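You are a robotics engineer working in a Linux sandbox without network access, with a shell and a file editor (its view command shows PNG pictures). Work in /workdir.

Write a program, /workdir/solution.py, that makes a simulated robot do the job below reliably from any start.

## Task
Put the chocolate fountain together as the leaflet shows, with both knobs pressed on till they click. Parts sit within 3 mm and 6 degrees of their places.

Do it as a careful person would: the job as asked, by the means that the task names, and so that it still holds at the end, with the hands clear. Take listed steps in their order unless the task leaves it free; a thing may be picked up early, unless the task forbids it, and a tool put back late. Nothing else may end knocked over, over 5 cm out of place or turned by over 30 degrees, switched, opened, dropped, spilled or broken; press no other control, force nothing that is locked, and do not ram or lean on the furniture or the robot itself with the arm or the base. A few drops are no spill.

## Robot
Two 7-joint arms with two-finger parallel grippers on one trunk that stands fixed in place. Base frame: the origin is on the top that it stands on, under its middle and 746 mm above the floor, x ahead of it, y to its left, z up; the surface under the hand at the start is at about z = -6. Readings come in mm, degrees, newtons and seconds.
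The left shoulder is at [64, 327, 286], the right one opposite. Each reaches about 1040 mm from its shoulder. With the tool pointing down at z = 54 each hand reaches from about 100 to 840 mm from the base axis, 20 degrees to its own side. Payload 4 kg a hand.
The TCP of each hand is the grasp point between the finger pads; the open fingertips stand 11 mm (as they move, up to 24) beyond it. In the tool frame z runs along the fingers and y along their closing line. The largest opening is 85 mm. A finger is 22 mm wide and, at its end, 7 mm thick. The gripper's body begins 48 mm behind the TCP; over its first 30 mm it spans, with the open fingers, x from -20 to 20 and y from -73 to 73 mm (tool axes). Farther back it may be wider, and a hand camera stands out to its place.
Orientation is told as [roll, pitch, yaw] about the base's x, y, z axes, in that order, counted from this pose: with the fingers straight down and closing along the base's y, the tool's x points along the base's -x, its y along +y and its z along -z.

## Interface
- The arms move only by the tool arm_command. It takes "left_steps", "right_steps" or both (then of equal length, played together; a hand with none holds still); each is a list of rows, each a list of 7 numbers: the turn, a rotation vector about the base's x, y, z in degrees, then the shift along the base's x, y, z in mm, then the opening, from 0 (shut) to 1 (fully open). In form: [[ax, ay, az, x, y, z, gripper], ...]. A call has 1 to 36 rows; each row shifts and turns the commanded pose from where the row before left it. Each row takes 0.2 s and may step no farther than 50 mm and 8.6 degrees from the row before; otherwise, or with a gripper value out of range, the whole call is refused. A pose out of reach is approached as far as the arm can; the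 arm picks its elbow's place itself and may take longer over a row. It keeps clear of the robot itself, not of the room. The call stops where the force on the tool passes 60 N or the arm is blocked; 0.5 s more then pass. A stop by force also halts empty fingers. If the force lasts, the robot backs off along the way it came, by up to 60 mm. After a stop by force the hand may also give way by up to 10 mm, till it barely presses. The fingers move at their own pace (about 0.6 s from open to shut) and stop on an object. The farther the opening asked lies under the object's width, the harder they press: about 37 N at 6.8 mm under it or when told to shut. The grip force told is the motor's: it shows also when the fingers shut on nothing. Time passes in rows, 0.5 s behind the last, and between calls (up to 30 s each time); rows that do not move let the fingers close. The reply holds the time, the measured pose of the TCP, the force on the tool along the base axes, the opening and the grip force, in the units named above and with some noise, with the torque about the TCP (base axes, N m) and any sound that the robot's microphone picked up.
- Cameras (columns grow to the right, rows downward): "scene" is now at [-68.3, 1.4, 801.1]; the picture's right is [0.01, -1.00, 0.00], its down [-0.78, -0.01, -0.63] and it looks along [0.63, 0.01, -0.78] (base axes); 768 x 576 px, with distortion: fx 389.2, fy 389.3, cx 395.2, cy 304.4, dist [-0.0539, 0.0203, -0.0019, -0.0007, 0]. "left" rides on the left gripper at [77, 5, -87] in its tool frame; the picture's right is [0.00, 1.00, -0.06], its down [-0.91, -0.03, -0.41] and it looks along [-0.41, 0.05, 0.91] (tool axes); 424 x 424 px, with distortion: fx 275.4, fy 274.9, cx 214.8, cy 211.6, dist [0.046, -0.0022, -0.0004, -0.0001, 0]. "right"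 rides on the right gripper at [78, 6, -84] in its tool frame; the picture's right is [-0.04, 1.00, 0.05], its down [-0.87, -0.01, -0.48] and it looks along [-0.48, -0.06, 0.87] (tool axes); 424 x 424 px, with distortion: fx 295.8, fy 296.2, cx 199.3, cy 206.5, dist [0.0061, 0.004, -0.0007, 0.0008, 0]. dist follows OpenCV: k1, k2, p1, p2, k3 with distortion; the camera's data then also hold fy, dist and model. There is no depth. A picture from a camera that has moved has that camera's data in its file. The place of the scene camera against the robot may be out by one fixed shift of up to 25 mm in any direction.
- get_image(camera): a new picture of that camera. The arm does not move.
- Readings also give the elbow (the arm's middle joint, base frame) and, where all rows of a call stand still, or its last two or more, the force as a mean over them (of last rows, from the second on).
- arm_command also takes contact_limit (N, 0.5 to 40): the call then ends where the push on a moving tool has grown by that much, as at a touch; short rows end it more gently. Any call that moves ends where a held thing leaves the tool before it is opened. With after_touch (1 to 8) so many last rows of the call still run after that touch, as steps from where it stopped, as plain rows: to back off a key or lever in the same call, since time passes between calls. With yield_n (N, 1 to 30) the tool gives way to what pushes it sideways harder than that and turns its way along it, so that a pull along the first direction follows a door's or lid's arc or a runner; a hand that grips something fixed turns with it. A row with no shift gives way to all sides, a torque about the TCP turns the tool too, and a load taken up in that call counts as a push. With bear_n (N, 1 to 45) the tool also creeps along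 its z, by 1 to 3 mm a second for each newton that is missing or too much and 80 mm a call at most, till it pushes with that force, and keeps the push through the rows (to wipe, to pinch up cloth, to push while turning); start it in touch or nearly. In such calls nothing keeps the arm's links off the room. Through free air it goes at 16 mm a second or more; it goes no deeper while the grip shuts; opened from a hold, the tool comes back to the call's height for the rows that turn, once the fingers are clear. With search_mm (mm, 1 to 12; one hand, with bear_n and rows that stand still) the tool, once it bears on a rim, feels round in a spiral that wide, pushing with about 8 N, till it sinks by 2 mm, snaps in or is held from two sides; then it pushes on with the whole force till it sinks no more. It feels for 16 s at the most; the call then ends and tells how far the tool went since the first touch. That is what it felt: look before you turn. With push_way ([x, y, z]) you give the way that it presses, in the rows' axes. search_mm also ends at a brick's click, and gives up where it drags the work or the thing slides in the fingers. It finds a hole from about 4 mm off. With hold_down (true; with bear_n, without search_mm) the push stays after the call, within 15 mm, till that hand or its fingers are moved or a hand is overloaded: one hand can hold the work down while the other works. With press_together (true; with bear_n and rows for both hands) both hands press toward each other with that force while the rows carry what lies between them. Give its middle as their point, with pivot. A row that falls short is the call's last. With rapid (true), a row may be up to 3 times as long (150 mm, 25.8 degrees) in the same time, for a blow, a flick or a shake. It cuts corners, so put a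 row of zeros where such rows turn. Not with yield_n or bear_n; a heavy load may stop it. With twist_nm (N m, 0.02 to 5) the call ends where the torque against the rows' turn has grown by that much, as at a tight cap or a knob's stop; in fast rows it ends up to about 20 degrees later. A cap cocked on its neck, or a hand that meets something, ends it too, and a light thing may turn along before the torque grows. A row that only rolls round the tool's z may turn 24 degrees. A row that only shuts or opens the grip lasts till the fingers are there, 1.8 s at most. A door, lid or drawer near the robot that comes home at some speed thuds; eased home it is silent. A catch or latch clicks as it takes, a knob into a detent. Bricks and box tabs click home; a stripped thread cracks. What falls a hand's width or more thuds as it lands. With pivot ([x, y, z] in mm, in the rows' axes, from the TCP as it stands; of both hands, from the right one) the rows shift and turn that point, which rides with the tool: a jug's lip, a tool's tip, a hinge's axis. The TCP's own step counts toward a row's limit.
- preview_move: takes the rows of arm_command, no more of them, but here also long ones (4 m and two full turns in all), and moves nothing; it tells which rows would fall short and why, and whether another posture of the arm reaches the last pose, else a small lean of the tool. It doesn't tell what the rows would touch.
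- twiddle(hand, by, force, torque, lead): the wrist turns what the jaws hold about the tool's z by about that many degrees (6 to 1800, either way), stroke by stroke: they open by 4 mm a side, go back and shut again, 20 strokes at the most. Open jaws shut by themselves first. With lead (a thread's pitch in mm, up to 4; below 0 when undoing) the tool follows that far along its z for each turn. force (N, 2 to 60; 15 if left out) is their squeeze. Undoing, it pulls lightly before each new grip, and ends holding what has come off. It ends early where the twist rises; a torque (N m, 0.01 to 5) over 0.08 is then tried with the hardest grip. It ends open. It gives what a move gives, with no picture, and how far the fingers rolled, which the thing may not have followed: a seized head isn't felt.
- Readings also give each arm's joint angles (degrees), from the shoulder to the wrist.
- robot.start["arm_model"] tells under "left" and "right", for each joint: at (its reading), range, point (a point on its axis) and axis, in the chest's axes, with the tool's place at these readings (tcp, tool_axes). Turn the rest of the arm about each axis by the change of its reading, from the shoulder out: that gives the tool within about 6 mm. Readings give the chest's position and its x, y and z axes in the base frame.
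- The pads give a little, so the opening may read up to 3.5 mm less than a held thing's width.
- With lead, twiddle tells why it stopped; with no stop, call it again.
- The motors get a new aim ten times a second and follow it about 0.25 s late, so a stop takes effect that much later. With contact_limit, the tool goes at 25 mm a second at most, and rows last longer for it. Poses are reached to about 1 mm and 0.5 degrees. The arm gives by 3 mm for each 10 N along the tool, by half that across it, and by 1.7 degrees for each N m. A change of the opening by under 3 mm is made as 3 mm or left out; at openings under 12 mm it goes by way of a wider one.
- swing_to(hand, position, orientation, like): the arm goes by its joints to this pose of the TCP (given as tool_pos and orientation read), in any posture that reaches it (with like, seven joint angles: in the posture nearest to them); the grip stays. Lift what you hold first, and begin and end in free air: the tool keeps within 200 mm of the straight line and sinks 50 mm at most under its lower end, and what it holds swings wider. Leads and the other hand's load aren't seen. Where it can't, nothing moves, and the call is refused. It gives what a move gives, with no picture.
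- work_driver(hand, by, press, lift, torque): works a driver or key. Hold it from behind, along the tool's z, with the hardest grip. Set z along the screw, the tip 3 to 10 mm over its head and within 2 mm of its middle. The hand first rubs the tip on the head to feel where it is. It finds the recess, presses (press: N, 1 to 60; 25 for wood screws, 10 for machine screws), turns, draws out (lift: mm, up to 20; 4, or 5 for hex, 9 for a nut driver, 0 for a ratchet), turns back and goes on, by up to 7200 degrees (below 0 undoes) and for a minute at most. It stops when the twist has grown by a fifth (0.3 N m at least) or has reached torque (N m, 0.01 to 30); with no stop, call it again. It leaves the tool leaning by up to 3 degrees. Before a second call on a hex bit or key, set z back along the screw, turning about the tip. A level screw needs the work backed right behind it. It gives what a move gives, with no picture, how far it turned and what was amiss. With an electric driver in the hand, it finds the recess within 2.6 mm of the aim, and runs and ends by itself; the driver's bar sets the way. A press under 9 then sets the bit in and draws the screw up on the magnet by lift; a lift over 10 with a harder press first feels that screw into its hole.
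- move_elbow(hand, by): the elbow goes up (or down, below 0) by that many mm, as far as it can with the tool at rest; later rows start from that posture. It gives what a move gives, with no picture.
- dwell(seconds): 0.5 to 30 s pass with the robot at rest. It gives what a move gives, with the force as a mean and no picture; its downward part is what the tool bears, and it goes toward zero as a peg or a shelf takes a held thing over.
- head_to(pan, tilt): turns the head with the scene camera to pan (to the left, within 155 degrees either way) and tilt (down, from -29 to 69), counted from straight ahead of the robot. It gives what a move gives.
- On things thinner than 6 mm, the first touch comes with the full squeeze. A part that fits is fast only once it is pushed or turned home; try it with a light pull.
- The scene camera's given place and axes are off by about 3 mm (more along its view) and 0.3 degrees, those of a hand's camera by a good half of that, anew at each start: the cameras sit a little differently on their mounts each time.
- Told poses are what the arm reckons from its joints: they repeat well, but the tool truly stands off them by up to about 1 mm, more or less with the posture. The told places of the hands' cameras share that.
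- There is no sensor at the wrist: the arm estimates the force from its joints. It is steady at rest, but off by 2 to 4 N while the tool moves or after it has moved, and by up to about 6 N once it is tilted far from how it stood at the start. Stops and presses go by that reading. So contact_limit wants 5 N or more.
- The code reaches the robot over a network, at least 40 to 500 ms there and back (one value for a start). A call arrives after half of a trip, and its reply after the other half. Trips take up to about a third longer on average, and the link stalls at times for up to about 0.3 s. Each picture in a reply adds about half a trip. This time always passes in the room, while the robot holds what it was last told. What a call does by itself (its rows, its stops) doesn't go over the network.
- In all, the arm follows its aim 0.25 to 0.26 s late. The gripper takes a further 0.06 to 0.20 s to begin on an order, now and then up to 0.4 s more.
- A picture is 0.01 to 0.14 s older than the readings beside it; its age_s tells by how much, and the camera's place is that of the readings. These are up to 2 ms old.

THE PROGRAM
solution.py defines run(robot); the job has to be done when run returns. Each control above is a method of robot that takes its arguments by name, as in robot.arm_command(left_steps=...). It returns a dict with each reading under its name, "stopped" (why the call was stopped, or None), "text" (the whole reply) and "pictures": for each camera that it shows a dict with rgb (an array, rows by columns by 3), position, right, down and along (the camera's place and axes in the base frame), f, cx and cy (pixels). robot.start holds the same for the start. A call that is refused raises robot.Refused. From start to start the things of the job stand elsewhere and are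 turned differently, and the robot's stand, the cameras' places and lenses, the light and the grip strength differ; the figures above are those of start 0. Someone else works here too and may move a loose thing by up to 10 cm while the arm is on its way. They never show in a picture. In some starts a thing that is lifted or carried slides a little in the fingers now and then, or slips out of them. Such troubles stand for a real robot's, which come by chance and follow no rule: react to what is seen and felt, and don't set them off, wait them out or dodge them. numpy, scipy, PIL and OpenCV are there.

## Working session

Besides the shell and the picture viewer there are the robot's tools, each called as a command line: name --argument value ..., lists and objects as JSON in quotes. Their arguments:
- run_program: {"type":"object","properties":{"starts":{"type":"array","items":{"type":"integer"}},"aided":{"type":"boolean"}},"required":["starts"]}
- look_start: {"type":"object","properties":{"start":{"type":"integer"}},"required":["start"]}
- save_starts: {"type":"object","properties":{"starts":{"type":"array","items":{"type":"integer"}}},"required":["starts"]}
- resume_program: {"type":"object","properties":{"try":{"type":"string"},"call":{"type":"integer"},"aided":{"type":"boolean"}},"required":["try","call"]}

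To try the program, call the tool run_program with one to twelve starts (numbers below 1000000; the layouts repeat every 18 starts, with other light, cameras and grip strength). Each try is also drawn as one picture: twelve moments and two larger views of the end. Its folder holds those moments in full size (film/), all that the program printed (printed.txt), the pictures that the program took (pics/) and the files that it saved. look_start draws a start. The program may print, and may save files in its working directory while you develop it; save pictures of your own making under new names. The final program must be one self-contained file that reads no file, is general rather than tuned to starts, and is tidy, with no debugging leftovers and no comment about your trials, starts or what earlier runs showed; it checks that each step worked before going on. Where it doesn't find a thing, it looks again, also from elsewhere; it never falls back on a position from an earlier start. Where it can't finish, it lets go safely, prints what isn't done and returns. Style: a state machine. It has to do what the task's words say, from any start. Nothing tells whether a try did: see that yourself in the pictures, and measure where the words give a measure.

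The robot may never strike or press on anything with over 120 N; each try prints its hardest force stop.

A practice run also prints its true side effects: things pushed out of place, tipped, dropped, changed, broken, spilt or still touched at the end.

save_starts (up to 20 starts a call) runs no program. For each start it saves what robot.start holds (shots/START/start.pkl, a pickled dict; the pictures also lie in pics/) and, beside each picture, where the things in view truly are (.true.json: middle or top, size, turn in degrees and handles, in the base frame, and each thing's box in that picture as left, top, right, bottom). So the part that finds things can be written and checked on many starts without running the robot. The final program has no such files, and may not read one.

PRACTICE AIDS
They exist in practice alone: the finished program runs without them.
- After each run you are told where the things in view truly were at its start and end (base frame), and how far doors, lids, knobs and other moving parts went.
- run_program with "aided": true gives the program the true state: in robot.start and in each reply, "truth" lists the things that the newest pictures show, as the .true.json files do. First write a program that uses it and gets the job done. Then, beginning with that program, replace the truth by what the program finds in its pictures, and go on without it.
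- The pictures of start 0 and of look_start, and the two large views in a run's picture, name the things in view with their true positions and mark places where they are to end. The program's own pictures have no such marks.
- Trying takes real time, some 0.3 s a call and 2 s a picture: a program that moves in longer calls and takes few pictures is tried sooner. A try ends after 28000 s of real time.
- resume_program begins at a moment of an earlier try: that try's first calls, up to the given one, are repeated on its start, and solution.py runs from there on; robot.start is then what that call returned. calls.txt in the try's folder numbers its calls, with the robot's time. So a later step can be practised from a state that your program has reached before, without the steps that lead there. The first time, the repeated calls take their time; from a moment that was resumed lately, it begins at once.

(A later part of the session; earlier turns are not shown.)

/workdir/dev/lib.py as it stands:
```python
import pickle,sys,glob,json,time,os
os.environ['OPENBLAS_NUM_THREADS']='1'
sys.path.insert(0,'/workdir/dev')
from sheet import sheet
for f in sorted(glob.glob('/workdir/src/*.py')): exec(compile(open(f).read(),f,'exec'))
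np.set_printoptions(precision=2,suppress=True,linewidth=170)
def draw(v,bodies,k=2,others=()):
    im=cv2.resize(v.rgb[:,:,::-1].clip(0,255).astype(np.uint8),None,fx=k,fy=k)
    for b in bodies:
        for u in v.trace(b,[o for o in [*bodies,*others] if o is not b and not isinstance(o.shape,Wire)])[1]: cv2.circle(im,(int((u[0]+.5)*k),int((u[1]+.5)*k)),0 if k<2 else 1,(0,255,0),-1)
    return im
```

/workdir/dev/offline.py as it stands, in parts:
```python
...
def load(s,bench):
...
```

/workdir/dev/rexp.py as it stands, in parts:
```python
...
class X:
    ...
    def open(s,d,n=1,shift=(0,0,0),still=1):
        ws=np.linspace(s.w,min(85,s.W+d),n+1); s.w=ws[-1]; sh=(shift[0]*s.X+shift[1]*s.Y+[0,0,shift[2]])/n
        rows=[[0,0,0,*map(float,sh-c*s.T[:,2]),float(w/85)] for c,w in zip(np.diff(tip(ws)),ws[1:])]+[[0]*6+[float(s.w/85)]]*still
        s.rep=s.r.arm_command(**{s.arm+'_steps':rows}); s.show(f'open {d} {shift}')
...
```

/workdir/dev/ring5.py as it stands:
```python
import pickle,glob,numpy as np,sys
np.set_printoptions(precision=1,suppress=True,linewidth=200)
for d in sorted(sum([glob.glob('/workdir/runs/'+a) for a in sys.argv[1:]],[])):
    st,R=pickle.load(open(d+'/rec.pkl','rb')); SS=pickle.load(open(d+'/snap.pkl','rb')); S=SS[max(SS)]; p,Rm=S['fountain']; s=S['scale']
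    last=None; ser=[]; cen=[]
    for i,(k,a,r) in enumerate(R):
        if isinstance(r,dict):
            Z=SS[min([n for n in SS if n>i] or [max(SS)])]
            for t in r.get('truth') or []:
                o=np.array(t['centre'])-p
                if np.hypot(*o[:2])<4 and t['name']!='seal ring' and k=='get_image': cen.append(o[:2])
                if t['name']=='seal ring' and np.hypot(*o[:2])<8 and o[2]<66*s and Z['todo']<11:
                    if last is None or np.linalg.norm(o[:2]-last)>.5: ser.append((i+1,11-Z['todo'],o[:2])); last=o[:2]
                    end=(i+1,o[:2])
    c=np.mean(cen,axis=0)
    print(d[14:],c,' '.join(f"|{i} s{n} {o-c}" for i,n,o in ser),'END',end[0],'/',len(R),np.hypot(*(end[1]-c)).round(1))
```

run_program --starts '[141,125,85,91,98,100]' --aided true

```text
start 141: the program ran to its end; ended at 839 s after 408 calls; force stops 0; side effects: none; picture: runs/053_start141/film.png
truly, at the start (base frame, mm): seal ring middle [688.0, 214.0, 12.0]; auger middle [505.0, 228.0, 87.0], turned -25.0 degrees; tower tube middle [818.0, 275.0, 15.0], turned 90.0 degrees; large fountain tier middle [520.0, -251.0, 27.0], turned -106.0 degrees; tower tube middle [600.0, 216.0, 39.0], turned 6.0 degrees; medium fountain tier middle [663.0, -403.0, 27.0], turned 31.0 degrees; tower tube middle [612.0, 296.0, 39.0], turned 162.0 degrees; small fountain tier middle [686.0, -278.0, 27.0], turned -138.0 degrees; fountain crown middle [415.0, -282.0, 22.0], turned -127.0 degrees; heat knob middle [497.0, 349.0, 17.0], turned -162.0 degrees; motor knob middle [692.0, -133.0, 17.0], turned 1.0 degrees; chocolate fountain leaflet middle [319.0, 8.0, 120.0], turned 84.0 degrees; chocolate fountain base middle [564.0, -11.0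, 54.0], turned 83.0 degrees; fountain work board middle [580.0, -40.0, 10.0], turned 83.0 degrees
truly, at the end (base frame, mm): auger middle [559.0, -48.0, 163.0], turned -49.0 degrees; tower tube middle [559.0, -48.0, 213.0], turned 47.0 degrees; large fountain tier middle [559.0, -48.0, 110.0], turned -106.0 degrees; medium fountain tier middle [560.0, -48.0, 164.0], turned 82.0 degrees; small fountain tier middle [559.0, -47.0, 217.0], turned -108.0 degrees; fountain crown middle [559.0, -48.0, 250.0], turned -27.0 degrees; heat knob middle [497.0, 349.0, 17.0], turned -162.0 degrees; motor knob middle [692.0, -133.0, 17.0], turned 1.0 degrees; chocolate fountain base middle [564.0, -11.0, 54.0], turned 83.0 degrees; fountain work board middle [580.0, -40.0, 10.0], turned 83.0 degrees; chocolate fountain leaflet middle [319.0, 8.0, 120.0], turned 84.0 degrees
Not done: heat knob, motor knob (the part has left the right hand).

start 125: the program ran to its end; ended at 820 s after 378 calls; force stops 0; side effects: none; picture: runs/053_start125/film.png
truly, at the start (base frame, mm): seal ring middle [559.0, 146.0, 8.0]; auger middle [520.0, 81.0, 79.0], turned -89.0 degrees; tower tube middle [600.0, 246.0, 34.0], turned 146.0 degrees; large fountain tier middle [543.0, -358.0, 22.0], turned 20.0 degrees; tower tube middle [802.0, 46.0, 10.0], turned -85.0 degrees; medium fountain tier middle [729.0, -420.0, 22.0], turned -156.0 degrees; tower tube middle [522.0, 283.0, 34.0], turned -157.0 degrees; small fountain tier middle [707.0, -285.0, 22.0], turned -39.0 degrees; fountain crown middle [559.0, -529.0, 4.0], turned 8.0 degrees; motor knob middle [608.0, 300.0, 0.0], turned -98.0 degrees; chocolate fountain leaflet middle [301.0, -93.0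, 117.0], turned 94.0 degrees; chocolate fountain base middle [585.0, -85.0, 48.0], turned 89.0 degrees; fountain work board middle [603.0, -112.0, 6.0], turned 89.0 degrees
truly, at the end (base frame, mm): auger middle [584.0, -120.0, 150.0], turned -110.0 degrees; large fountain tier middle [583.0, -121.0, 100.0], turned 28.0 degrees; tower tube middle [584.0, -121.0, 198.0], turned -115.0 degrees; medium fountain tier middle [584.0, -121.0, 151.0], turned -125.0 degrees; small fountain tier middle [584.0, -121.0, 202.0], turned -19.0 degrees; fountain crown middle [584.0, -120.0, 232.0], turned 49.0 degrees; heat knob middle [716.0, -133.0, 13.0], turned 72.0 degrees; motor knob middle [608.0, 300.0, 0.0], turned -98.0 degrees; chocolate fountain base middle [585.0, -85.0, 48.0], turned 89.0 degrees; fountain work board middle [603.0, -112.0, 6.0], turned 89.0 degrees; chocolate fountain leaflet middle [301.0, -93.0, 117.0], turned 94.0 degrees
Not done: heat knob, motor knob (None).

start 85: the program ran to its end; ended at 736 s after 382 calls; force stops 0; side effects: none; picture: runs/053_start85/film.png
truly, at the start (base frame, mm): seal ring middle [708.0, 244.0, 10.0]; auger middle [492.0, 142.0, 80.0], turned 1.0 degrees; tower tube middle [615.0, 250.0, 35.0], turned -93.0 degrees; large fountain tier middle [552.0, -239.0, 24.0], turned -24.0 degrees; tower tube middle [610.0, 346.0, 35.0], turned -39.0 degrees; medium fountain tier middle [733.0, -351.0, 24.0], turned -176.0 degrees; tower tube middle [673.0, 346.0, 35.0], turned -144.0 degrees; small fountain tier middle [751.0, -224.0, 24.0], turned -161.0 degrees; fountain crown middle [565.0, -377.0, 19.0], turned -112.0 degrees; heat knob middle [541.0, 319.0, 15.0], turned 129.0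 degrees; motor knob middle [574.0, 283.0, 15.0], turned -54.0 degrees; chocolate fountain leaflet middle [302.0, 10.0, 121.0], turned 97.0 degrees; chocolate fountain base middle [589.0, -20.0, 49.0], turned 93.0 degrees; fountain work board middle [609.0, -44.0, 7.0], turned 93.0 degrees
truly, at the end (base frame, mm): auger middle [591.0, -55.0, 151.0], turned -17.0 degrees; tower tube middle [592.0, -55.0, 199.0], turned -123.0 degrees; large fountain tier middle [592.0, -54.0, 102.0], turned -36.0 degrees; medium fountain tier middle [591.0, -55.0, 152.0], turned -146.0 degrees; small fountain tier middle [591.0, -54.0, 202.0], turned -142.0 degrees; fountain crown middle [591.0, -54.0, 233.0], turned -84.0 degrees; motor knob middle [574.0, 283.0, 15.0], turned -54.0 degrees; chocolate fountain base middle [589.0, -20.0, 49.0], turned 93.0 degrees; chocolate fountain leaflet middle [302.0, 10.0, 121.0], turned 97.0 degrees; fountain work board middle [609.0, -44.0, 7.0], turned 93.0 degrees
Not done: heat knob, motor knob (the tube is not where it was).

start 91: the program ran to its end; ended at 823 s after 376 calls; force stops 0; side effects: none; picture: runs/053_start91/film.png
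truly, at the start (base frame, mm): seal ring middle [600.0, 251.0, 8.0]; auger middle [479.0, 111.0, 82.0], turned 85.0 degrees; tower tube middle [711.0, 34.0, 35.0], turned 64.0 degrees; large fountain tier middle [485.0, -364.0, 23.0], turned -148.0 degrees; tower tube middle [761.0, -106.0, 11.0], turned -90.0 degrees; medium fountain tier middle [663.0, -444.0, 23.0], turned -46.0 degrees; tower tube middle [390.0, 169.0, 11.0], turned -98.0 degrees; small fountain tier middle [701.0, -236.0, 23.0], turned -119.0 degrees; fountain crown middle [488.0, -485.0, 18.0], turned -8.0 degrees; heat knob middle [711.0, 200.0, 14.0], turned -20.0 degrees; motor knob middle [696.0, 256.0, 14.0], turned 87.0 degrees; chocolate fountain base middle [546.0, -107.0, 50.0], turned 87.0 degrees; chocolate fountain leaflet middle [267.0, -161.0, 120.0], turned 89.0 degrees; fountain work board middle [564.0, -134.0, 6.0], turned 87.0 degrees
truly, at the end (base frame, mm): auger middle [545.0, -143.0, 156.0], turned 56.0 degrees; large fountain tier middle [544.0, -143.0, 104.0], turned -165.0 degrees; tower tube middle [544.0, -143.0, 205.0], turned -95.0 degrees; medium fountain tier middle [544.0, -143.0, 157.0], turned -16.0 degrees; small fountain tier middle [545.0, -143.0, 209.0], turned -109.0 degrees; fountain crown middle [544.0, -144.0, 241.0], turned 32.0 degrees; heat knob middle [711.0, 200.0, 14.0], turned -20.0 degrees; motor knob middle [696.0, 256.0, 14.0], turned 87.0 degrees; chocolate fountain base middle [546.0, -107.0, 50.0], turned 87.0 degrees; fountain work board middle [564.0, -134.0, 6.0], turned 87.0 degrees; chocolate fountain leaflet middle [267.0, -161.0, 120.0], turned 89.0 degrees
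Not done: heat knob, motor knob (None).

start 98: the program ran to its end; ended at 942 s after 399 calls; force stops 0; side effects: none; picture: runs/053_start98/film.png
truly, at the start (base frame, mm): seal ring middle [605.0, 397.0, 16.0]; auger middle [422.0, 257.0, 89.0], turned 70.0 degrees; tower tube middle [515.0, 277.0, 42.0], turned -77.0 degrees; large fountain tier middle [520.0, -178.0, 31.0], turned 105.0 degrees; tower tube middle [546.0, 333.0, 42.0], turned 83.0 degrees; medium fountain tier middle [710.0, -277.0, 31.0], turned 134.0 degrees; tower tube middle [408.0, 322.0, 42.0], turned -30.0 degrees; small fountain tier middle [682.0, -125.0, 31.0], turned 18.0 degrees; fountain crown middle [430.0, -330.0, 26.0], turned -177.0 degrees; heat knob middle [658.0, 100.0, 21.0], turned 99.0 degrees; motor knob middle [412.0, 393.0, 21.0], turned 101.0 degrees; chocolate fountain leaflet middle [254.0, -29.0, 130.0], turned 87.0 degrees; chocolate fountain base middle [531.0, 59.0, 57.0], turned 93.0 degrees; fountain work board middle [552.0, 34.0, 13.0], turned 93.0 degrees
truly, at the end (base frame, mm): auger middle [534.0, 23.0, 162.0], turned 48.0 degrees; large fountain tier middle [534.0, 23.0, 111.0], turned 105.0 degrees; medium fountain tier middle [534.0, 23.0, 163.0], turned 176.0 degrees; tower tube middle [534.0, 22.0, 211.0], turned -130.0 degrees; small fountain tier middle [533.0, 23.0, 215.0], turned 38.0 degrees; fountain crown middle [534.0, 23.0, 246.0], turned -47.0 degrees; heat knob middle [658.0, 100.0, 21.0], turned 99.0 degrees; motor knob middle [412.0, 393.0, 21.0], turned 101.0 degrees; chocolate fountain base middle [531.0, 59.0, 57.0], turned 93.0 degrees; fountain work board middle [552.0, 34.0, 13.0],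 turned 93.0 degrees; chocolate fountain leaflet middle [254.0, -29.0, 130.0], turned 87.0 degrees
Not done: heat knob, motor knob (the medium tier is not where it was).

start 100: the program ran to its end; ended at 841 s after 407 calls; force stops 0; side effects: none; picture: runs/053_start100/film.png
truly, at the start (base frame, mm): seal ring middle [553.0, 242.0, 13.0]; auger middle [445.0, 132.0, 85.0], turned 150.0 degrees; tower tube middle [448.0, 226.0, 39.0], turned 55.0 degrees; large fountain tier middle [472.0, -315.0, 28.0], turned 112.0 degrees; tower tube middle [612.0, 144.0, 39.0], turned -70.0 degrees; medium fountain tier middle [610.0, -486.0, 28.0], turned 54.0 degrees; tower tube middle [669.0, 187.0, 39.0], turned -63.0 degrees; small fountain tier middle [666.0, -305.0, 28.0], turned 152.0 degrees; fountain crown middle [410.0, -473.0, 22.0], turned 28.0 degrees; heat knob middle [697.0, 262.0, 18.0], turned -98.0 degrees; motor knob middle [645.0, 270.0, 18.0], turned -98.0 degrees; chocolate fountain base middle [533.0, -82.0, 53.0], turned 87.0 degrees; chocolate fountain leaflet middle [271.0, -182.0, 126.0], turned 85.0 degrees; fountain work board middle [551.0, -109.0, 10.0], turned 87.0 degrees
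truly, at the end (base frame, mm): auger middle [531.0, -117.0, 158.0], turned 123.0 degrees; tower tube middle [532.0, -116.0, 207.0], turned 24.0 degrees; large fountain tier middle [531.0, -116.0, 107.0], turned 103.0 degrees; medium fountain tier middle [532.0, -117.0, 159.0], turned 84.0 degrees; small fountain tier middle [532.0, -116.0, 211.0], turned 173.0 degrees; fountain crown middle [532.0, -116.0, 242.0], turned -25.0 degrees; heat knob middle [697.0, 262.0, 18.0], turned -98.0 degrees; motor knob middle [645.0, 270.0, 18.0], turned -98.0 degrees; chocolate fountain base middle [533.0, -82.0, 53.0], turned 87.0 degrees; fountain work board middle [551.0, -109.0, 10.0], turned 87.0 degrees; chocolate fountain leaflet middle [271.0, -182.0, 126.0], turned 85.0 degrees
Not done: heat knob, motor knob (the part has left the right hand).
```

```bash
cd /workdir; ls -d runs/05*; python3 dev/ring5.py '053*' '052*'; python3 dev/ring4.py '053*' | grep -E "053|centre"; grep -hE "release|touch" runs/053_start{141,100}/log.txt | cut -c1-50 | paste - - -
```

```text
runs/050_start100
runs/050_start125
runs/050_start141
runs/050_start85
runs/050_start91
runs/050_start98
runs/051_start146
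runs/051_start147
runs/051_start148
runs/051_start149
runs/051_start150
runs/053_start100
runs/053_start125
runs/053_start141
runs/053_start85
runs/053_start91
runs/053_start98
053_start100 [-0.5  0.6] |104 s1 [-0.6 -1.3] |170 s2 [-3.6  0.7] |201 s3 [-2.6  0.7] |202 s3 [-2.6 -0.3] END 376 / 407 2.6
053_start125 [0.3 0.4] |88 s1 [-0.   0.9] |161 s2 [-2.  -0.1] |162 s2 [-2.  -1.1] |163 s2 [-2.  -0.1] |168 s3 [-3.  -0.1] |170 s3 [-2.  -0.1] |192 s3 [-1.   1.9] |193 s3 [-2.   0.9] |194 s3 [-1.   1.9] |229 s4 [-1.   2.9] |264 s5 [-1.   1.9] |265 s5 [-0.   1.9] END 378 / 378 1.9
053_start141 [-0.5 -0.5] |89 s1 [ 0.8 -0.2] |157 s2 [2.8 0.8] |206 s3 [ 2.8 -0.2] |207 s3 [ 2.8 -1.2] |209 s3 [2.8 0.8] |210 s3 [ 2.8 -0.2] END 271 / 408 2.8
053_start85 [ 0.7 -0.6] |82 s1 [0.7 0.7] |199 s3 [-2.3 -1.3] |236 s4 [-1.3 -2.3] |238 s4 [-2.3 -2.3] END 382 / 382 3.3
053_start91 [-0.   0.1] |85 s1 [0.7 0. ] |180 s3 [1.7 1. ] |181 s3 [1.7 2. ] |183 s3 [2.7 2. ] |184 s3 [2.7 1. ] |191 s4 [2.7 2. ] |192 s4 [2.7 1. ] |193 s4 [2.7 2. ] |195 s4 [2.7 1. ] |197 s4 [2.7 2. ] |198 s4 [2.7 1. ] |199 s4 [2.7 2. ] |200 s4 [2.7 1. ] |201 s4 [2.7 2. ] |202 s4 [2.7 1. ] END 376 / 376 2.9
053_start98 [ 0.1 -0.1] |91 s1 [0.1 0.1] |161 s2 [-0.9  3.1] |194 s3 [-0.9  2.1] END 261 / 399 2.3
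053_start100 [532.0, -117.22, 9.92] 0.962
   [85] centre [0.54 1.75 0.  ]
   [97] centre [-0.99 -1.58  0.  ]
   [103] centre [-0.47 -0.4  -0.  ]
053_start125 [583.76, -121.27, 4.89] 0.939
   [87] centre [-0.3  0.3 -0. ]
053_start141 [559.71, -47.32, 8.18] 0.993
   [80] centre [-1.57 -0.37  0.  ]
   [88] centre [ 0.42 -0.68 -0.  ]
053_start85 [590.6, -54.13, 6.45] 0.932
   [81] centre [0.66 0.4  0.  ]
053_start91 [544.32, -143.14, 5.02] 0.971
   [84] centre [0.85 0.05 0.  ]
053_start98 [533.81, 23.01, 11.81] 0.96
   [90] centre [ 0.11 -0.1   0.  ]
[75] release 2.71 [ 2.1 -1.5  1.8]	[115] touch -0.40 -8 [ 1.1 -0.7 -0.6]	[115] release -0.40 [ 1.1 -0.7 -0.6]
[156] release 0.63 [ 0.5 -4.2 -0.5]	[209] release 0.89 [ 1.6  0.  -0.6]	[245] release 1.16 [ 0.6 -1.1 -3. ]
[296] release 0.72 [-1.2 -2.5  0.5]	[336] release 1.36 [-0.3 -3.  -2.2]	[368] release 0.91 [ 1.1  1.2 -1.6]
[403] release 1.15 [ 0.2 -1.4 -0.1]	[80] release 1.60 [ 0.1 -1.4 -0.2]	[131] touch -1.21 -8 [-0.2  2.4  2.4]
[131] release -1.21 [-0.2  2.4  2.4]	[169] release 1.09 [ 3.1 -1.9  1.5]	[202] release 0.49 [-2.7  0.5  1.4]
[243] release 0.51 [ 2.2 -1.9  2.3]	[273] release 0.31 [-0.7 -1.   1.7]	[311] release 1.71 [0.4 1.7 2.2]
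[343] release 0.58 [1.4 0.8 1.4]	[402] release 1.16 [0.8 1.3 2.1]	
```

```bash
cd /workdir && bash dev/clean.sh && cmp solution.py final_026.py; python3 - <<'PY'
import pickle,glob,numpy as np
st,R=pickle.load(open('/workdir/runs/053_start85/rec.pkl','rb'))
seen={}
for k,a,r in R:
    if isinstance(r,dict):
        for t in r.get('truth') or []: seen[t['name']]=t
for n in ('seal ring','chocolate fountain base','auger'): print(seen[n])
print([t for t in st['truth'] if 'ring' in t['name']])
PY
```

```text
unused local outline {'eye'}
2141 lines; triple blanks 0
{'name': 'seal ring', 'centre': [589.0, -57.0, 66.0], 'corners': [[580.0, -40.0, 63.0], [573.0, -69.0, 69.0], [602.0, -73.0, 63.0], [604.0, -42.0, 63.0]], 'top_z': 69.0}
{'name': 'chocolate fountain base', 'centre': [589.0, -20.0, 49.0], 'size': [262.0, 187.0, 86.0], 'yaw': 93.0, 'tilt': 0, 'foot_top_z': [6.0, 92.0]}
{'name': 'auger', 'centre': [591.0, -55.0, 151.0], 'size': [20.0, 20.0, 147.0], 'yaw': -17.0, 'tilt': 0, 'foot_top_z': [77.0, 225.0]}
[{'name': 'seal ring', 'centre': [708.0, 244.0, 10.0], 'corners': [[711.0, 264.0, 7.0], [688.0, 245.0, 7.0], [702.0, 225.0, 7.0], [728.0, 240.0, 7.0]], 'top_z': 13.0}]
```

```bash
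cd /workdir && cat > dev/ring6.py <<'PY'
import pickle,glob,numpy as np,sys,os
np.set_printoptions(precision=1,suppress=True,linewidth=200)
D=[]
for d in sorted(sum([glob.glob('/workdir/runs/'+a) for a in sys.argv[1:]],[])):
    if not os.path.exists(d+'/snap.pkl') or not os.path.exists(d+'/rec.pkl'): continue
    st,R=pickle.load(open(d+'/rec.pkl','rb')); SS=pickle.load(open(d+'/snap.pkl','rb'))
    if not SS: continue
    S=SS[max(SS)]; p,Rm=S['fountain']; s=S['scale']; base=None; aug=[]; ring=[]
    for i,(k,a,r) in enumerate(R):
        if isinstance(r,dict):
            Z=SS[min([n for n in SS if n>i] or [max(SS)])]
            for t in r.get('truth') or []:
                o=np.array(t['centre'])-p
                if t['name'].endswith('base'): base=o[:2]
                if t['name']=='auger' and Z['todo']<10 and np.hypot(*o[:2])<3: aug.append(o[:2])
                if t['name']=='seal ring' and np.hypot(*o[:2])<8 and o[2]<66*s and Z['todo']<8: ring.append((o[:2],np.mean(t['corners'],0)[:2]-p[:2],11-Z['todo']))
    if ring and aug and base is not None: D.append((d[14:],base,Rm[:2,:2],s,np.mean(aug,0),ring))
k=np.median([b@R/s for _,b,R,s,_,_ in D],0); print(k,np.std([b@R/s for _,b,R,s,_,_ in D],0))
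E=[]
for n,b,R,s,a,ring in D:
    c1=b-R@k*s; c=.5*c1+.3*a; e=ring[-1][0]-c; E.append(np.hypot(*e))
    print(n,c1,a,'ring',e,'%.1f'%E[-1],'step',ring[-1][2])
print(np.mean(E),np.std(E),np.sort(E))
PY
python3 dev/ring6.py '01*' '02[79]*' '03[01567]*' '053*'
```

```text
[ 0.2 37.3] [0.7 1.7]
012_start54 [ 0.9 11.8] [-0.6 -0.9] ring [ 1.2 -4.6] 4.7 step 9
013_start55 [-1.5 -0.1] [-1.5  0.1] ring [-2.3  1.1] 2.6 step 9
013_start56 [ 1.  -0.4] [ 1.  -0.4] ring [-1.8  0.9] 2.0 step 10
013_start57 [0.3 0.4] [ 0.5 -0. ] ring [-1.8 -1.2] 2.2 step 10
013_start58 [-2.5 -2.1] [-1.6 -2. ] ring [-1.9 -0.3] 1.9 step 5
013_start59 [-0.1  0.1] [ 0.2 -0.2] ring [1.2 1.7] 2.1 step 10
013_start60 [0.3 0.4] [-0.2  0.1] ring [-1.3 -1.1] 1.7 step 8
013_start61 [0.3 0.1] [1.4 0.5] ring [ 0.9 -1.7] 1.9 step 7
013_start62 [-0.1 -0.7] [-0.  -0.8] ring [-1.   0.7] 1.3 step 7
013_start63 [ 0.3 -0.6] [-0.1 -0.1] ring [-1.2 -1.8] 2.2 step 5
013_start64 [-0.1 -0.1] [-0.2  0.6] ring [2.  1.5] 2.5 step 10
013_start65 [ 0.8 -0.4] [ 0.8 -0. ] ring [2.2 0.2] 2.2 step 10
013_start66 [-0.8 -0.1] [-0.4 -1.1] ring [-1.9 -0.7] 2.0 step 6
015_start58 [ 0.1 -0.3] [ 1.  -0.2] ring [1.6 1. ] 1.9 step 6
015_start59 [-0.1 -0. ] [0.2 0.6] ring [1.2 1.4] 1.9 step 10
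015_start60 [0.2 0.2] [-0.3 -0. ] ring [-1.3 -1.1] 1.7 step 10
015_start66 [ 0.3 -0.1] [-0.3 -0.1] ring [-2.3  2. ] 3.1 step 10
015_start67 [-0.8 -0.6] [-0.7 -0.8] ring [-1.1  1.8] 2.1 step 7
015_start68 [0.3 0.6] [0.6 0.5] ring [-1.7  0.1] 1.7 step 10
015_start69 [-0.6  0.8] [-0.9  0.6] ring [1.6 1. ] 1.9 step 10
015_start70 [0.1 0.2] [ 0.8 -0.3] ring [1.5 1.7] 2.3 step 10
015_start71 [-1.3  0.5] [-0.4 -0.5] ring [-0.7  1.4] 1.5 step 10
015_start72 [-0.1  0.5] [0.5 0.1] ring [0.4 2.5] 2.5 step 10
016_start73 [ 0.2 -0.3] [ 0.2 -0.3] ring [0.1 3.1] 3.1 step 5
016_start74 [ 0.2 -0.1] [ 1.1 -0.1] ring [2.6 1. ] 2.8 step 9
016_start75 [-0.7 -1. ] [-0.5 -1.3] ring [-1.   1.6] 1.9 step 10
016_start76 [-0.1  0.1] [0.8 0.3] ring [-0.4  2.1] 2.1 step 10
016_start77 [0.4 0. ] [0.7 0.6] ring [0.3 1.4] 1.4 step 4
016_start78 [0.5 0.7] [0.9 0.3] ring [ 0.4 -2.1] 2.2 step 6
017_start79 [0.  0.2] [ 0.2 -0.4] ring [-1.9  0.6] 2.0 step 6
017_start80 [0.  0.4] [-0.9  0.3] ring [ 0.3 -2. ] 2.0 step 6
017_start81 [ 0.5 -0.1] [0.1 0.4] ring [-1.2  1.3] 1.8 step 6
017_start84 [ 0.4 -0. ] [0.8 0. ] ring [2.4 0. ] 2.4 step 8
018_start82 [-0.5 -0.5] [0.1 0.3] ring [ 2.3 -0.6] 2.4 step 4
019_start85 [ 0.3 -0.8] [ 0.3 -0.1] ring [ 0.1 -2.6] 2.6 step 4
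019_start86 [-0.7 -0.3] [-0.4 -0.3] ring [2.1 0.9] 2.3 step 10
019_start87 [-0.4  0.5] [ 0.3 -0.6] ring [-2.6  0.3] 2.7 step 10
019_start88 [-0.4  0.7] [0.3 0.2] ring [-1.6  0.8] 1.8 step 8
019_start89 [-1.4  0.5] [ 0.5 -0.6] ring [-1.9  1.4] 2.4 step 10
019_start90 [-0.   0.6] [0.7 0.9] ring [1.5 1.3] 2.0 step 6
019_start91 [0.8 0. ] [-0.2  0.2] ring [1.5 1.1] 1.9 step 5
019_start92 [-0.5 -0.8] [-0.6 -0.7] ring [1.8 0.9] 2.0 step 10
019_start93 [-0.4  0.3] [-0.3 -0. ] ring [-1.   1.8] 2.1 step 10
019_start94 [-0.6 -0.1] [0.3 0. ] ring [2.5 0.1] 2.5 step 10
019_start95 [ 0.5 -0. ] [0.8 0.4] ring [-1.7 -1.7] 2.4 step 6
019_start96 [1.3 0. ] [ 1.8 -0.3] ring [-1.4 -1.2] 1.9 step 10
027_start113 [0.5 0. ] [0.9 0.6] ring [ 0.3 -2.6] 2.6 step 10
037_start100 [-0.6 -0.8] [-0.5  0.1] ring [-1.1 -2.6] 2.8 step 10
037_start105 [-0.2  0. ] [ 0.4 -0.2] ring [-2.6 -0.2] 2.6 step 10
037_start97 [0.  0.1] [-0.9 -0.5] ring [1.4 1.6] 2.1 step 8
037_start99 [ 0.5 -0.5] [0.9 0. ] ring [ 1.5 -1.8] 2.3 step 4
053_start100 [-1.  -0.6] [-1.   0.2] ring [-2.2  0.5] 2.3 step 8
053_start125 [0.3 1.2] [0.2 1.3] ring [-0.   1.3] 1.3 step 8
053_start141 [-0.3 -0.5] [-0.7 -0.7] ring [ 2.7 -0.2] 2.7 step 5
053_start85 [ 0.4 -0.6] [ 0.4 -0.9] ring [-1.9 -2.3] 3.0 step 8
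053_start91 [-0.3 -0.1] [0.7 0.1] ring [2.6 1.1] 2.9 step 8
053_start98 [-0.8  0.2] [ 0.2 -0. ] ring [-0.5  1.9] 2.0 step 5
2.2231312178864857 0.5324432117501566 [1.3 1.3 1.4 1.5 1.7 1.7 1.7 1.8 1.8 1.9 1.9 1.9 1.9 1.9 1.9 1.9 1.9 2.  2.  2.  2.  2.  2.  2.  2.1 2.1 2.1 2.1 2.1 2.2 2.2 2.2 2.2 2.3 2.3 2.3 2.3 2.4 2.4 2.4 2.4 2.5 2.5 2.5 2.6 2.6 2.6 2.6 2.7
 2.7 2.8 2.8 2.9 3.  3.1 3.1 4.7]
```

```bash
cd /workdir && sed "s/Z\['todo'\]<8/Z['todo']<9/; s/^k=np.median(.*,0); print/k=np.array([.2,37.3]); print/" dev/ring6.py > /tmp/r6.py && python3 /tmp/r6.py '050*'; cmp solution.py final_026.py && echo same
```

```text
[ 0.2 37.3] [0.5 0.9]
050_start100 [-0.8 -0.7] [-0.8  0.1] ring [-3.1 -0.6] 3.2 step 3
050_start125 [0.1 1.6] [0.1 0.7] ring [-1.   1.7] 1.9 step 3
050_start141 [-0.2 -0.5] [ 0.4 -0.7] ring [ 2.4 -1.3] 2.7 step 3
050_start85 [ 0.4 -0.7] [ 0.5 -0.2] ring [ 0.1 -2.6] 2.6 step 3
050_start91 [-0.1  0.1] [-0.   0.2] ring [1.  1.1] 1.5 step 3
050_start98 [-0.9  0.6] [-0.9  1.5] ring [-0.1  1.7] 1.7 step 3
2.2736843056126608 0.5909991517640399 [1.5 1.7 1.9 2.6 2.7 3.2]
same
```

run_program --starts '[151,152,153,154,155,156]'

```text
start 151: the program ran to its end; ended at 877 s after 443 calls; force stops 0; side effects: none; picture: runs/054_start151/film.png
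truly, at the start (base frame, mm): seal ring middle [693.0, 352.0, 14.0]; auger middle [487.0, 217.0, 88.0], turned 29.0 degrees; tower tube middle [689.0, 59.0, 41.0], turned 1.0 degrees; large fountain tier middle [455.0, -215.0, 29.0], turned -93.0 degrees; tower tube middle [592.0, 213.0, 41.0], turned -35.0 degrees; medium fountain tier middle [658.0, -324.0, 29.0], turned 1.0 degrees; tower tube middle [536.0, 375.0, 41.0], turned 130.0 degrees; small fountain tier middle [664.0, -149.0, 29.0], turned -169.0 degrees; fountain crown middle [563.0, -355.0, 23.0], turned 5.0 degrees; heat knob middle [592.0, 354.0, 19.0], turned -12.0 degrees; motor knob middle [433.0, 377.0, 19.0], turned -111.0 degrees; chocolate fountain leaflet middle [259.0, 88.0, 134.0], turned 87.0 degrees; chocolate fountain base middle [529.0, 35.0, 55.0], turned 85.0 degrees; fountain work board middle [547.0, 6.0, 11.0], turned 85.0 degrees
truly, at the end (base frame, mm): large fountain tier middle [526.0, -3.0, 110.0], turned -94.0 degrees; medium fountain tier middle [528.0, -2.0, 163.0], turned 21.0 degrees; tower tube middle [527.0, -3.0, 212.0], turned 90.0 degrees; small fountain tier middle [528.0, -2.0, 216.0], turned -147.0 degrees; fountain crown middle [527.0, -2.0, 248.0], turned 45.0 degrees; heat knob middle [509.0, 137.0, 59.0], turned -42.0 degrees; motor knob middle [567.0, 132.0, 59.0], turned -141.0 degrees
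The fountain is put together, and both knobs have clicked.

start 152: the program ran to its end; ended at 963 s after 450 calls; force stops 0; side effects: none; picture: runs/054_start152/film.png
truly, at the start (base frame, mm): seal ring middle [605.0, 397.0, 16.0]; auger middle [422.0, 257.0, 89.0], turned 70.0 degrees; tower tube middle [515.0, 277.0, 42.0], turned -77.0 degrees; large fountain tier middle [520.0, -178.0, 31.0], turned 105.0 degrees; tower tube middle [546.0, 333.0, 42.0], turned 83.0 degrees; medium fountain tier middle [710.0, -277.0, 31.0], turned 134.0 degrees; tower tube middle [408.0, 322.0, 42.0], turned -30.0 degrees; small fountain tier middle [682.0, -125.0, 31.0], turned 18.0 degrees; fountain crown middle [430.0, -330.0, 26.0], turned -177.0 degrees; motor knob middle [412.0, 393.0, 21.0], turned 101.0 degrees; chocolate fountain leaflet middle [254.0, -29.0, 130.0], turned 87.0 degrees; chocolate fountain base middle [531.0, 59.0, 57.0], turned 93.0 degrees; fountain work board middle [552.0, 34.0, 13.0], turned 93.0 degrees
truly, at the end (base frame, mm): large fountain tier middle [534.0, 23.0, 111.0], turned 105.0 degrees; medium fountain tier middle [534.0, 23.0, 163.0], turned 164.0 degrees; tower tube middle [535.0, 22.0, 211.0], turned -130.0 degrees; small fountain tier middle [534.0, 23.0, 215.0], turned 38.0 degrees; fountain crown middle [534.0, 23.0, 246.0], turned -47.0 degrees; heat knob middle [497.0, 156.0, 60.0], turned 99.0 degrees; motor knob middle [554.0, 160.0, 60.0], turned 72.0 degrees
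The fountain is put together, and both knobs have clicked.

start 153: the program ran to its end; ended at 1037 s after 487 calls; force stops 0; side effects: none; picture: runs/054_start153/film.png
truly, at the start (base frame, mm): seal ring middle [634.0, 399.0, 15.0]; auger middle [470.0, 228.0, 89.0], turned 89.0 degrees; tower tube middle [674.0, 280.0, 42.0], turned -82.0 degrees; large fountain tier middle [427.0, -234.0, 30.0], turned 31.0 degrees; tower tube middle [717.0, 391.0, 42.0], turned 92.0 degrees; medium fountain tier middle [597.0, -373.0, 30.0], turned 128.0 degrees; tower tube middle [690.0, 72.0, 42.0], turned 65.0 degrees; small fountain tier middle [660.0, -232.0, 30.0], turned -32.0 degrees; fountain crown middle [557.0, -161.0, 25.0], turned -39.0 degrees; heat knob middle [573.0, 338.0, 20.0], turned 24.0 degrees; motor knob middle [598.0, 296.0, 20.0], turned -48.0 degrees; chocolate fountain leaflet middle [239.0, -35.0, 124.0], turned 87.0 degrees; chocolate fountain base middle [528.0, 41.0, 57.0], turned 83.0 degrees; fountain work board middle [544.0, 12.0, 13.0], turned 83.0 degrees
truly, at the end (base frame, mm): large fountain tier middle [524.0, 4.0, 112.0], turned 30.0 degrees; tower tube middle [524.0, 4.0, 214.0], turned 51.0 degrees; medium fountain tier middle [524.0, 4.0, 165.0], turned -174.0 degrees; small fountain tier middle [523.0, 4.0, 218.0], turned -2.0 degrees; fountain crown middle [523.0, 4.0, 250.0], turned -19.0 degrees; heat knob middle [511.0, 145.0, 60.0], turned 4.0 degrees; motor knob middle [570.0, 138.0, 60.0], turned -68.0 degrees
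The fountain is put together, and both knobs have clicked.

start 154: the program ran to its end; ended at 902 s after 440 calls; force stops 0; side effects: none; picture: runs/054_start154/film.png
truly, at the start (base frame, mm): seal ring middle [553.0, 242.0, 13.0]; auger middle [445.0, 132.0, 85.0], turned 150.0 degrees; tower tube middle [448.0, 226.0, 39.0], turned 55.0 degrees; large fountain tier middle [472.0, -315.0, 28.0], turned 112.0 degrees; tower tube middle [612.0, 144.0, 39.0], turned -70.0 degrees; medium fountain tier middle [610.0, -486.0, 28.0], turned 54.0 degrees; tower tube middle [669.0, 187.0, 39.0], turned -63.0 degrees; small fountain tier middle [666.0, -305.0, 28.0], turned 152.0 degrees; fountain crown middle [410.0, -473.0, 22.0], turned 28.0 degrees; heat knob middle [697.0, 262.0, 18.0], turned -98.0 degrees; motor knob middle [645.0, 270.0, 18.0], turned -98.0 degrees; chocolate fountain leaflet middle [271.0, -182.0, 126.0], turned 85.0 degrees; chocolate fountain base middle [533.0, -82.0, 53.0], turned 87.0 degrees; fountain work board middle [551.0, -109.0, 10.0], turned 87.0 degrees
truly, at the end (base frame, mm): tower tube middle [531.0, -117.0, 207.0], turned 25.0 degrees; large fountain tier middle [531.0, -118.0, 107.0], turned 102.0 degrees; medium fountain tier middle [532.0, -117.0, 159.0], turned 85.0 degrees; small fountain tier middle [531.0, -118.0, 211.0], turned 172.0 degrees; fountain crown middle [531.0, -117.0, 242.0], turned 77.0 degrees; heat knob middle [510.0, 18.0, 57.0], turned -132.0 degrees; motor knob middle [567.0, 15.0, 57.0], turned -129.0 degrees; chocolate fountain leaflet middle [271.0, -182.0, 126.0], turned 85.0 degrees
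The fountain is put together, and both knobs have clicked.

start 155: the program ran to its end; ended at 1180 s after 505 calls; force stops 0; side effects: none; picture: runs/054_start155/film.png
truly, at the start (base frame, mm): seal ring middle [451.0, 208.0, 11.0]; auger middle [488.0, 126.0, 86.0], turned 6.0 degrees; tower tube middle [723.0, -2.0, 41.0], turned 161.0 degrees; large fountain tier middle [532.0, -303.0, 30.0], turned 174.0 degrees; tower tube middle [622.0, 180.0, 41.0], turned 94.0 degrees; medium fountain tier middle [608.0, -418.0, 30.0], turned 54.0 degrees; tower tube middle [733.0, 271.0, 41.0], turned -31.0 degrees; small fountain tier middle [752.0, -255.0, 25.0], turned 15.0 degrees; fountain crown middle [479.0, -419.0, 24.0], turned -88.0 degrees; heat knob middle [506.0, 305.0, 20.0], turned -88.0 degrees; motor knob middle [715.0, -181.0, 20.0], turned 148.0 degrees; chocolate fountain leaflet middle [305.0, -140.0, 135.0], turned 90.0 degrees; chocolate fountain base middle [575.0, -48.0, 55.0], turned 89.0 degrees; fountain work board middle [594.0, -74.0, 12.0], turned 89.0 degrees
truly, at the end (base frame, mm): seal ring middle [574.0, -81.0, 72.0]; tower tube middle [575.0, -84.0, 156.0], turned 150.0 degrees; large fountain tier middle [575.0, -84.0, 108.0], turned -133.0 degrees; tower tube middle [575.0, -84.0, 207.0], turned 74.0 degrees; medium fountain tier middle [575.0, -84.0, 160.0], turned 74.0 degrees; small fountain tier middle [575.0, -83.0, 211.0], turned 46.0 degrees; fountain crown middle [575.0, -84.0, 242.0], turned -36.0 degrees; heat knob middle [550.0, 50.0, 58.0], turned -117.0 degrees; motor knob middle [606.0, 49.0, 58.0], turned 168.0 degrees; chocolate fountain leaflet middle [305.0, -140.0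, 135.0], turned 90.0 degrees
The fountain is put together, and both knobs have clicked.

start 156: the program ran to its end; ended at 943 s after 464 calls; force stops 0; side effects: none; picture: runs/054_start156/film.png
truly, at the start (base frame, mm): seal ring middle [519.0, 320.0, 12.0]; auger middle [542.0, 190.0, 83.0], turned 50.0 degrees; tower tube middle [836.0, 317.0, 14.0], turned -89.0 degrees; large fountain tier middle [536.0, -228.0, 27.0], turned -6.0 degrees; tower tube middle [661.0, 291.0, 38.0], turned 37.0 degrees; medium fountain tier middle [575.0, -440.0, 27.0], turned 177.0 degrees; tower tube middle [596.0, 202.0, 38.0], turned -105.0 degrees; small fountain tier middle [708.0, -250.0, 27.0], turned -119.0 degrees; fountain crown middle [448.0, -388.0, 21.0], turned 16.0 degrees; heat knob middle [748.0, 267.0, 17.0], turned 94.0 degrees; motor knob middle [744.0, 88.0, 17.0], turned 86.0 degrees; chocolate fountain leaflet middle [313.0, 58.0, 127.0], turned 99.0 degrees; chocolate fountain base middle [592.0, -26.0, 52.0], turned 85.0 degrees; fountain work board middle [609.0, -54.0, 10.0], turned 85.0 degrees
truly, at the end (base frame, mm): tower tube middle [590.0, -62.0, 203.0], turned -115.0 degrees; large fountain tier middle [589.0, -61.0, 105.0], turned -6.0 degrees; medium fountain tier middle [590.0, -62.0, 156.0], turned -123.0 degrees; small fountain tier middle [590.0, -61.0, 207.0], turned -100.0 degrees; fountain crown middle [590.0, -61.0, 238.0], turned 56.0 degrees; heat knob middle [574.0, 73.0, 55.0], turned 74.0 degrees; motor knob middle [630.0, 67.0, 55.0], turned 86.0 degrees
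The fountain is put together, and both knobs have clicked.
```

save_starts --starts '[151,152,153,154,155,156]'

```text
shots/151: start.pkl, pics/000_scene.true.json, pics/000_right.true.json, pics/000_left.true.json
shots/152: start.pkl, pics/000_scene.true.json, pics/000_right.true.json, pics/000_left.true.json
shots/153: start.pkl, pics/000_scene.true.json, pics/000_right.true.json, pics/000_left.true.json
shots/154: start.pkl, pics/000_scene.true.json, pics/000_right.true.json, pics/000_left.true.json
shots/155: start.pkl, pics/000_scene.true.json, pics/000_right.true.json, pics/000_left.true.json
shots/156: start.pkl, pics/000_scene.true.json, pics/000_right.true.json, pics/000_left.true.json
```

```bash
cd /workdir; cat dev/offl.py; for d in runs/051* runs/054*; do echo $d $(ls $d/pics/*_scene.png | xargs -n1 basename | tr '\n' ' ') "| pics $(ls $d/pics/*.png | wc -l)"; done; ls runs/053_start85 runs/053_start85/pics | head -20; ls shots | tr '\n' ' '; tail -5 runs/054_start155/calls.txt
```

```text
exec(open('/workdir/dev/lib.py').read())
VERB=[False]
def log(*a,quiet=False):
    if VERB[0]: print('   ',*[round(x,2) if isinstance(x,float) else x for x in a])
class Off:
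    def __init__(s,run):
        n=run.split('start')[1]; s.start=pickle.load(open(f'/workdir/shots/{n}/start.pkl','rb'))
        s.job=j=Job(type('R',(),{'start':s.start})); s.files=sorted(glob.glob(f'/workdir/runs/{run}/pics/*.png'))[3:]
    def view(s,f):
        j=s.job; name=f[:-4].split('_')[-1]; p=json.load(open(f[:-3]+'json')); p['rgb']=cv2.imread(f)[:,:,::-1]
        bl=[]
        for a in j.arms:
            bl+=a.hand_bodies(camera_pose(p)@a.camera.inverse()) if a.name==name else a.bodies(a.rest)
        return View(p,name,j.bench.mounts,bl)
    def span(s,a,b): return [s.view(f) for f in s.files if a<=int(os.path.basename(f)[:3])<=b]
    def survey(s,stock=True):
        j=s.job; bench=j.bench; V=[s.view(f) for f in s.files[:15]]; scene=V[0]; close=V[1:4]+V[8:11]; wide=V[4:8]+V[11:15]
        found=find_fountain([scene], grid((300, 850), (-350, 350), 5, 8), range(-90, 90, 3))
        bench.fountain, bench.board, bench.scale = found[0], *found
        rough, yaw = bench.fountain, round(bearing(bench.fountain.R[:, 0]))
        bench.leaflet=find_leaflet(scene, found[0], found[0].p[2] - 14)
        places = np.concatenate([grid((-40, 40), (-40, 40), 3, z) + rough.p * [1, 1, 0] for z in (-8, 0, 8, 16, 24)])
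        found = find_fountain(close[::2], places, range(yaw - 8, yaw + 9))
        bench.fountain, bench.board, bench.scale = found[0], *found
        bench.mounts["scene"] = Pose((bench.fountain.p - rough.p) @ scene.told.R)
        views = [scene, *close, *wide]
        bench.calibrate(views, (9, 6, 4.5, 3, 2.25, 1.5))
        bench.leaflet = find_leaflet(scene, bench.fountain, bench.at(BOARD[0])[2]) or bench.leaflet
        bench.learn_tints(views)
        bench.parts = [Part(kind, shape) for kind, shape in part_shapes(bench.scale).items() for step in STEPS if step.kind == kind]
        s.places=bench.at(grid((-240, 280), (-500, 520), 3.5))
        if stock: bench.take_stock(views, s.places)
        return views
runs/051_start146 000_scene.png 009_scene.png 210_scene.png | pics 130
runs/051_start147 000_scene.png 009_scene.png 205_scene.png | pics 130
runs/051_start148 000_scene.png 008_scene.png | pics 123
runs/051_start149 000_scene.png 008_scene.png | pics 123
runs/051_start150 000_scene.png 008_scene.png | pics 120
runs/054_start151 000_scene.png 008_scene.png | pics 123
runs/054_start152 000_scene.png 007_scene.png | pics 123
runs/054_start153 000_scene.png 010_scene.png | pics 123
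runs/054_start154 000_scene.png 008_scene.png | pics 123
runs/054_start155 000_scene.png 009_scene.png 231_scene.png | pics 134
runs/054_start156 000_scene.png 008_scene.png | pics 123
runs/053_start85:
calls.txt
film
film.png
log.txt
pics
printed.txt
rec.pkl
snap.pkl
solution.py

runs/053_start85/pics:
000_left.json
000_left.png
000_right.json
000_right.png
000_scene.json
000_scene.png
009_scene.json
009_scene.png
0 1 10 100 101 102 103 104 105 106 107 108 109 11 110 111 112 113 114 115 116 117 118 119 12 120 121 122 123 124 125 126 127 128 129 13 130 131 132 133 14 140 141 142 143 144 145 146 147 148 149 15 150 151 152 153 154 155 156 16 17 18 19 2 20 23 3 32 35 36 37 4 5 6 7 8 9 97 98 99 501 1169.6 s arm_command
502 1170.9 s arm_command
503 1172.9 s arm_command
504 1174.8 s swing_to
505 1180.3 s swing_to
```

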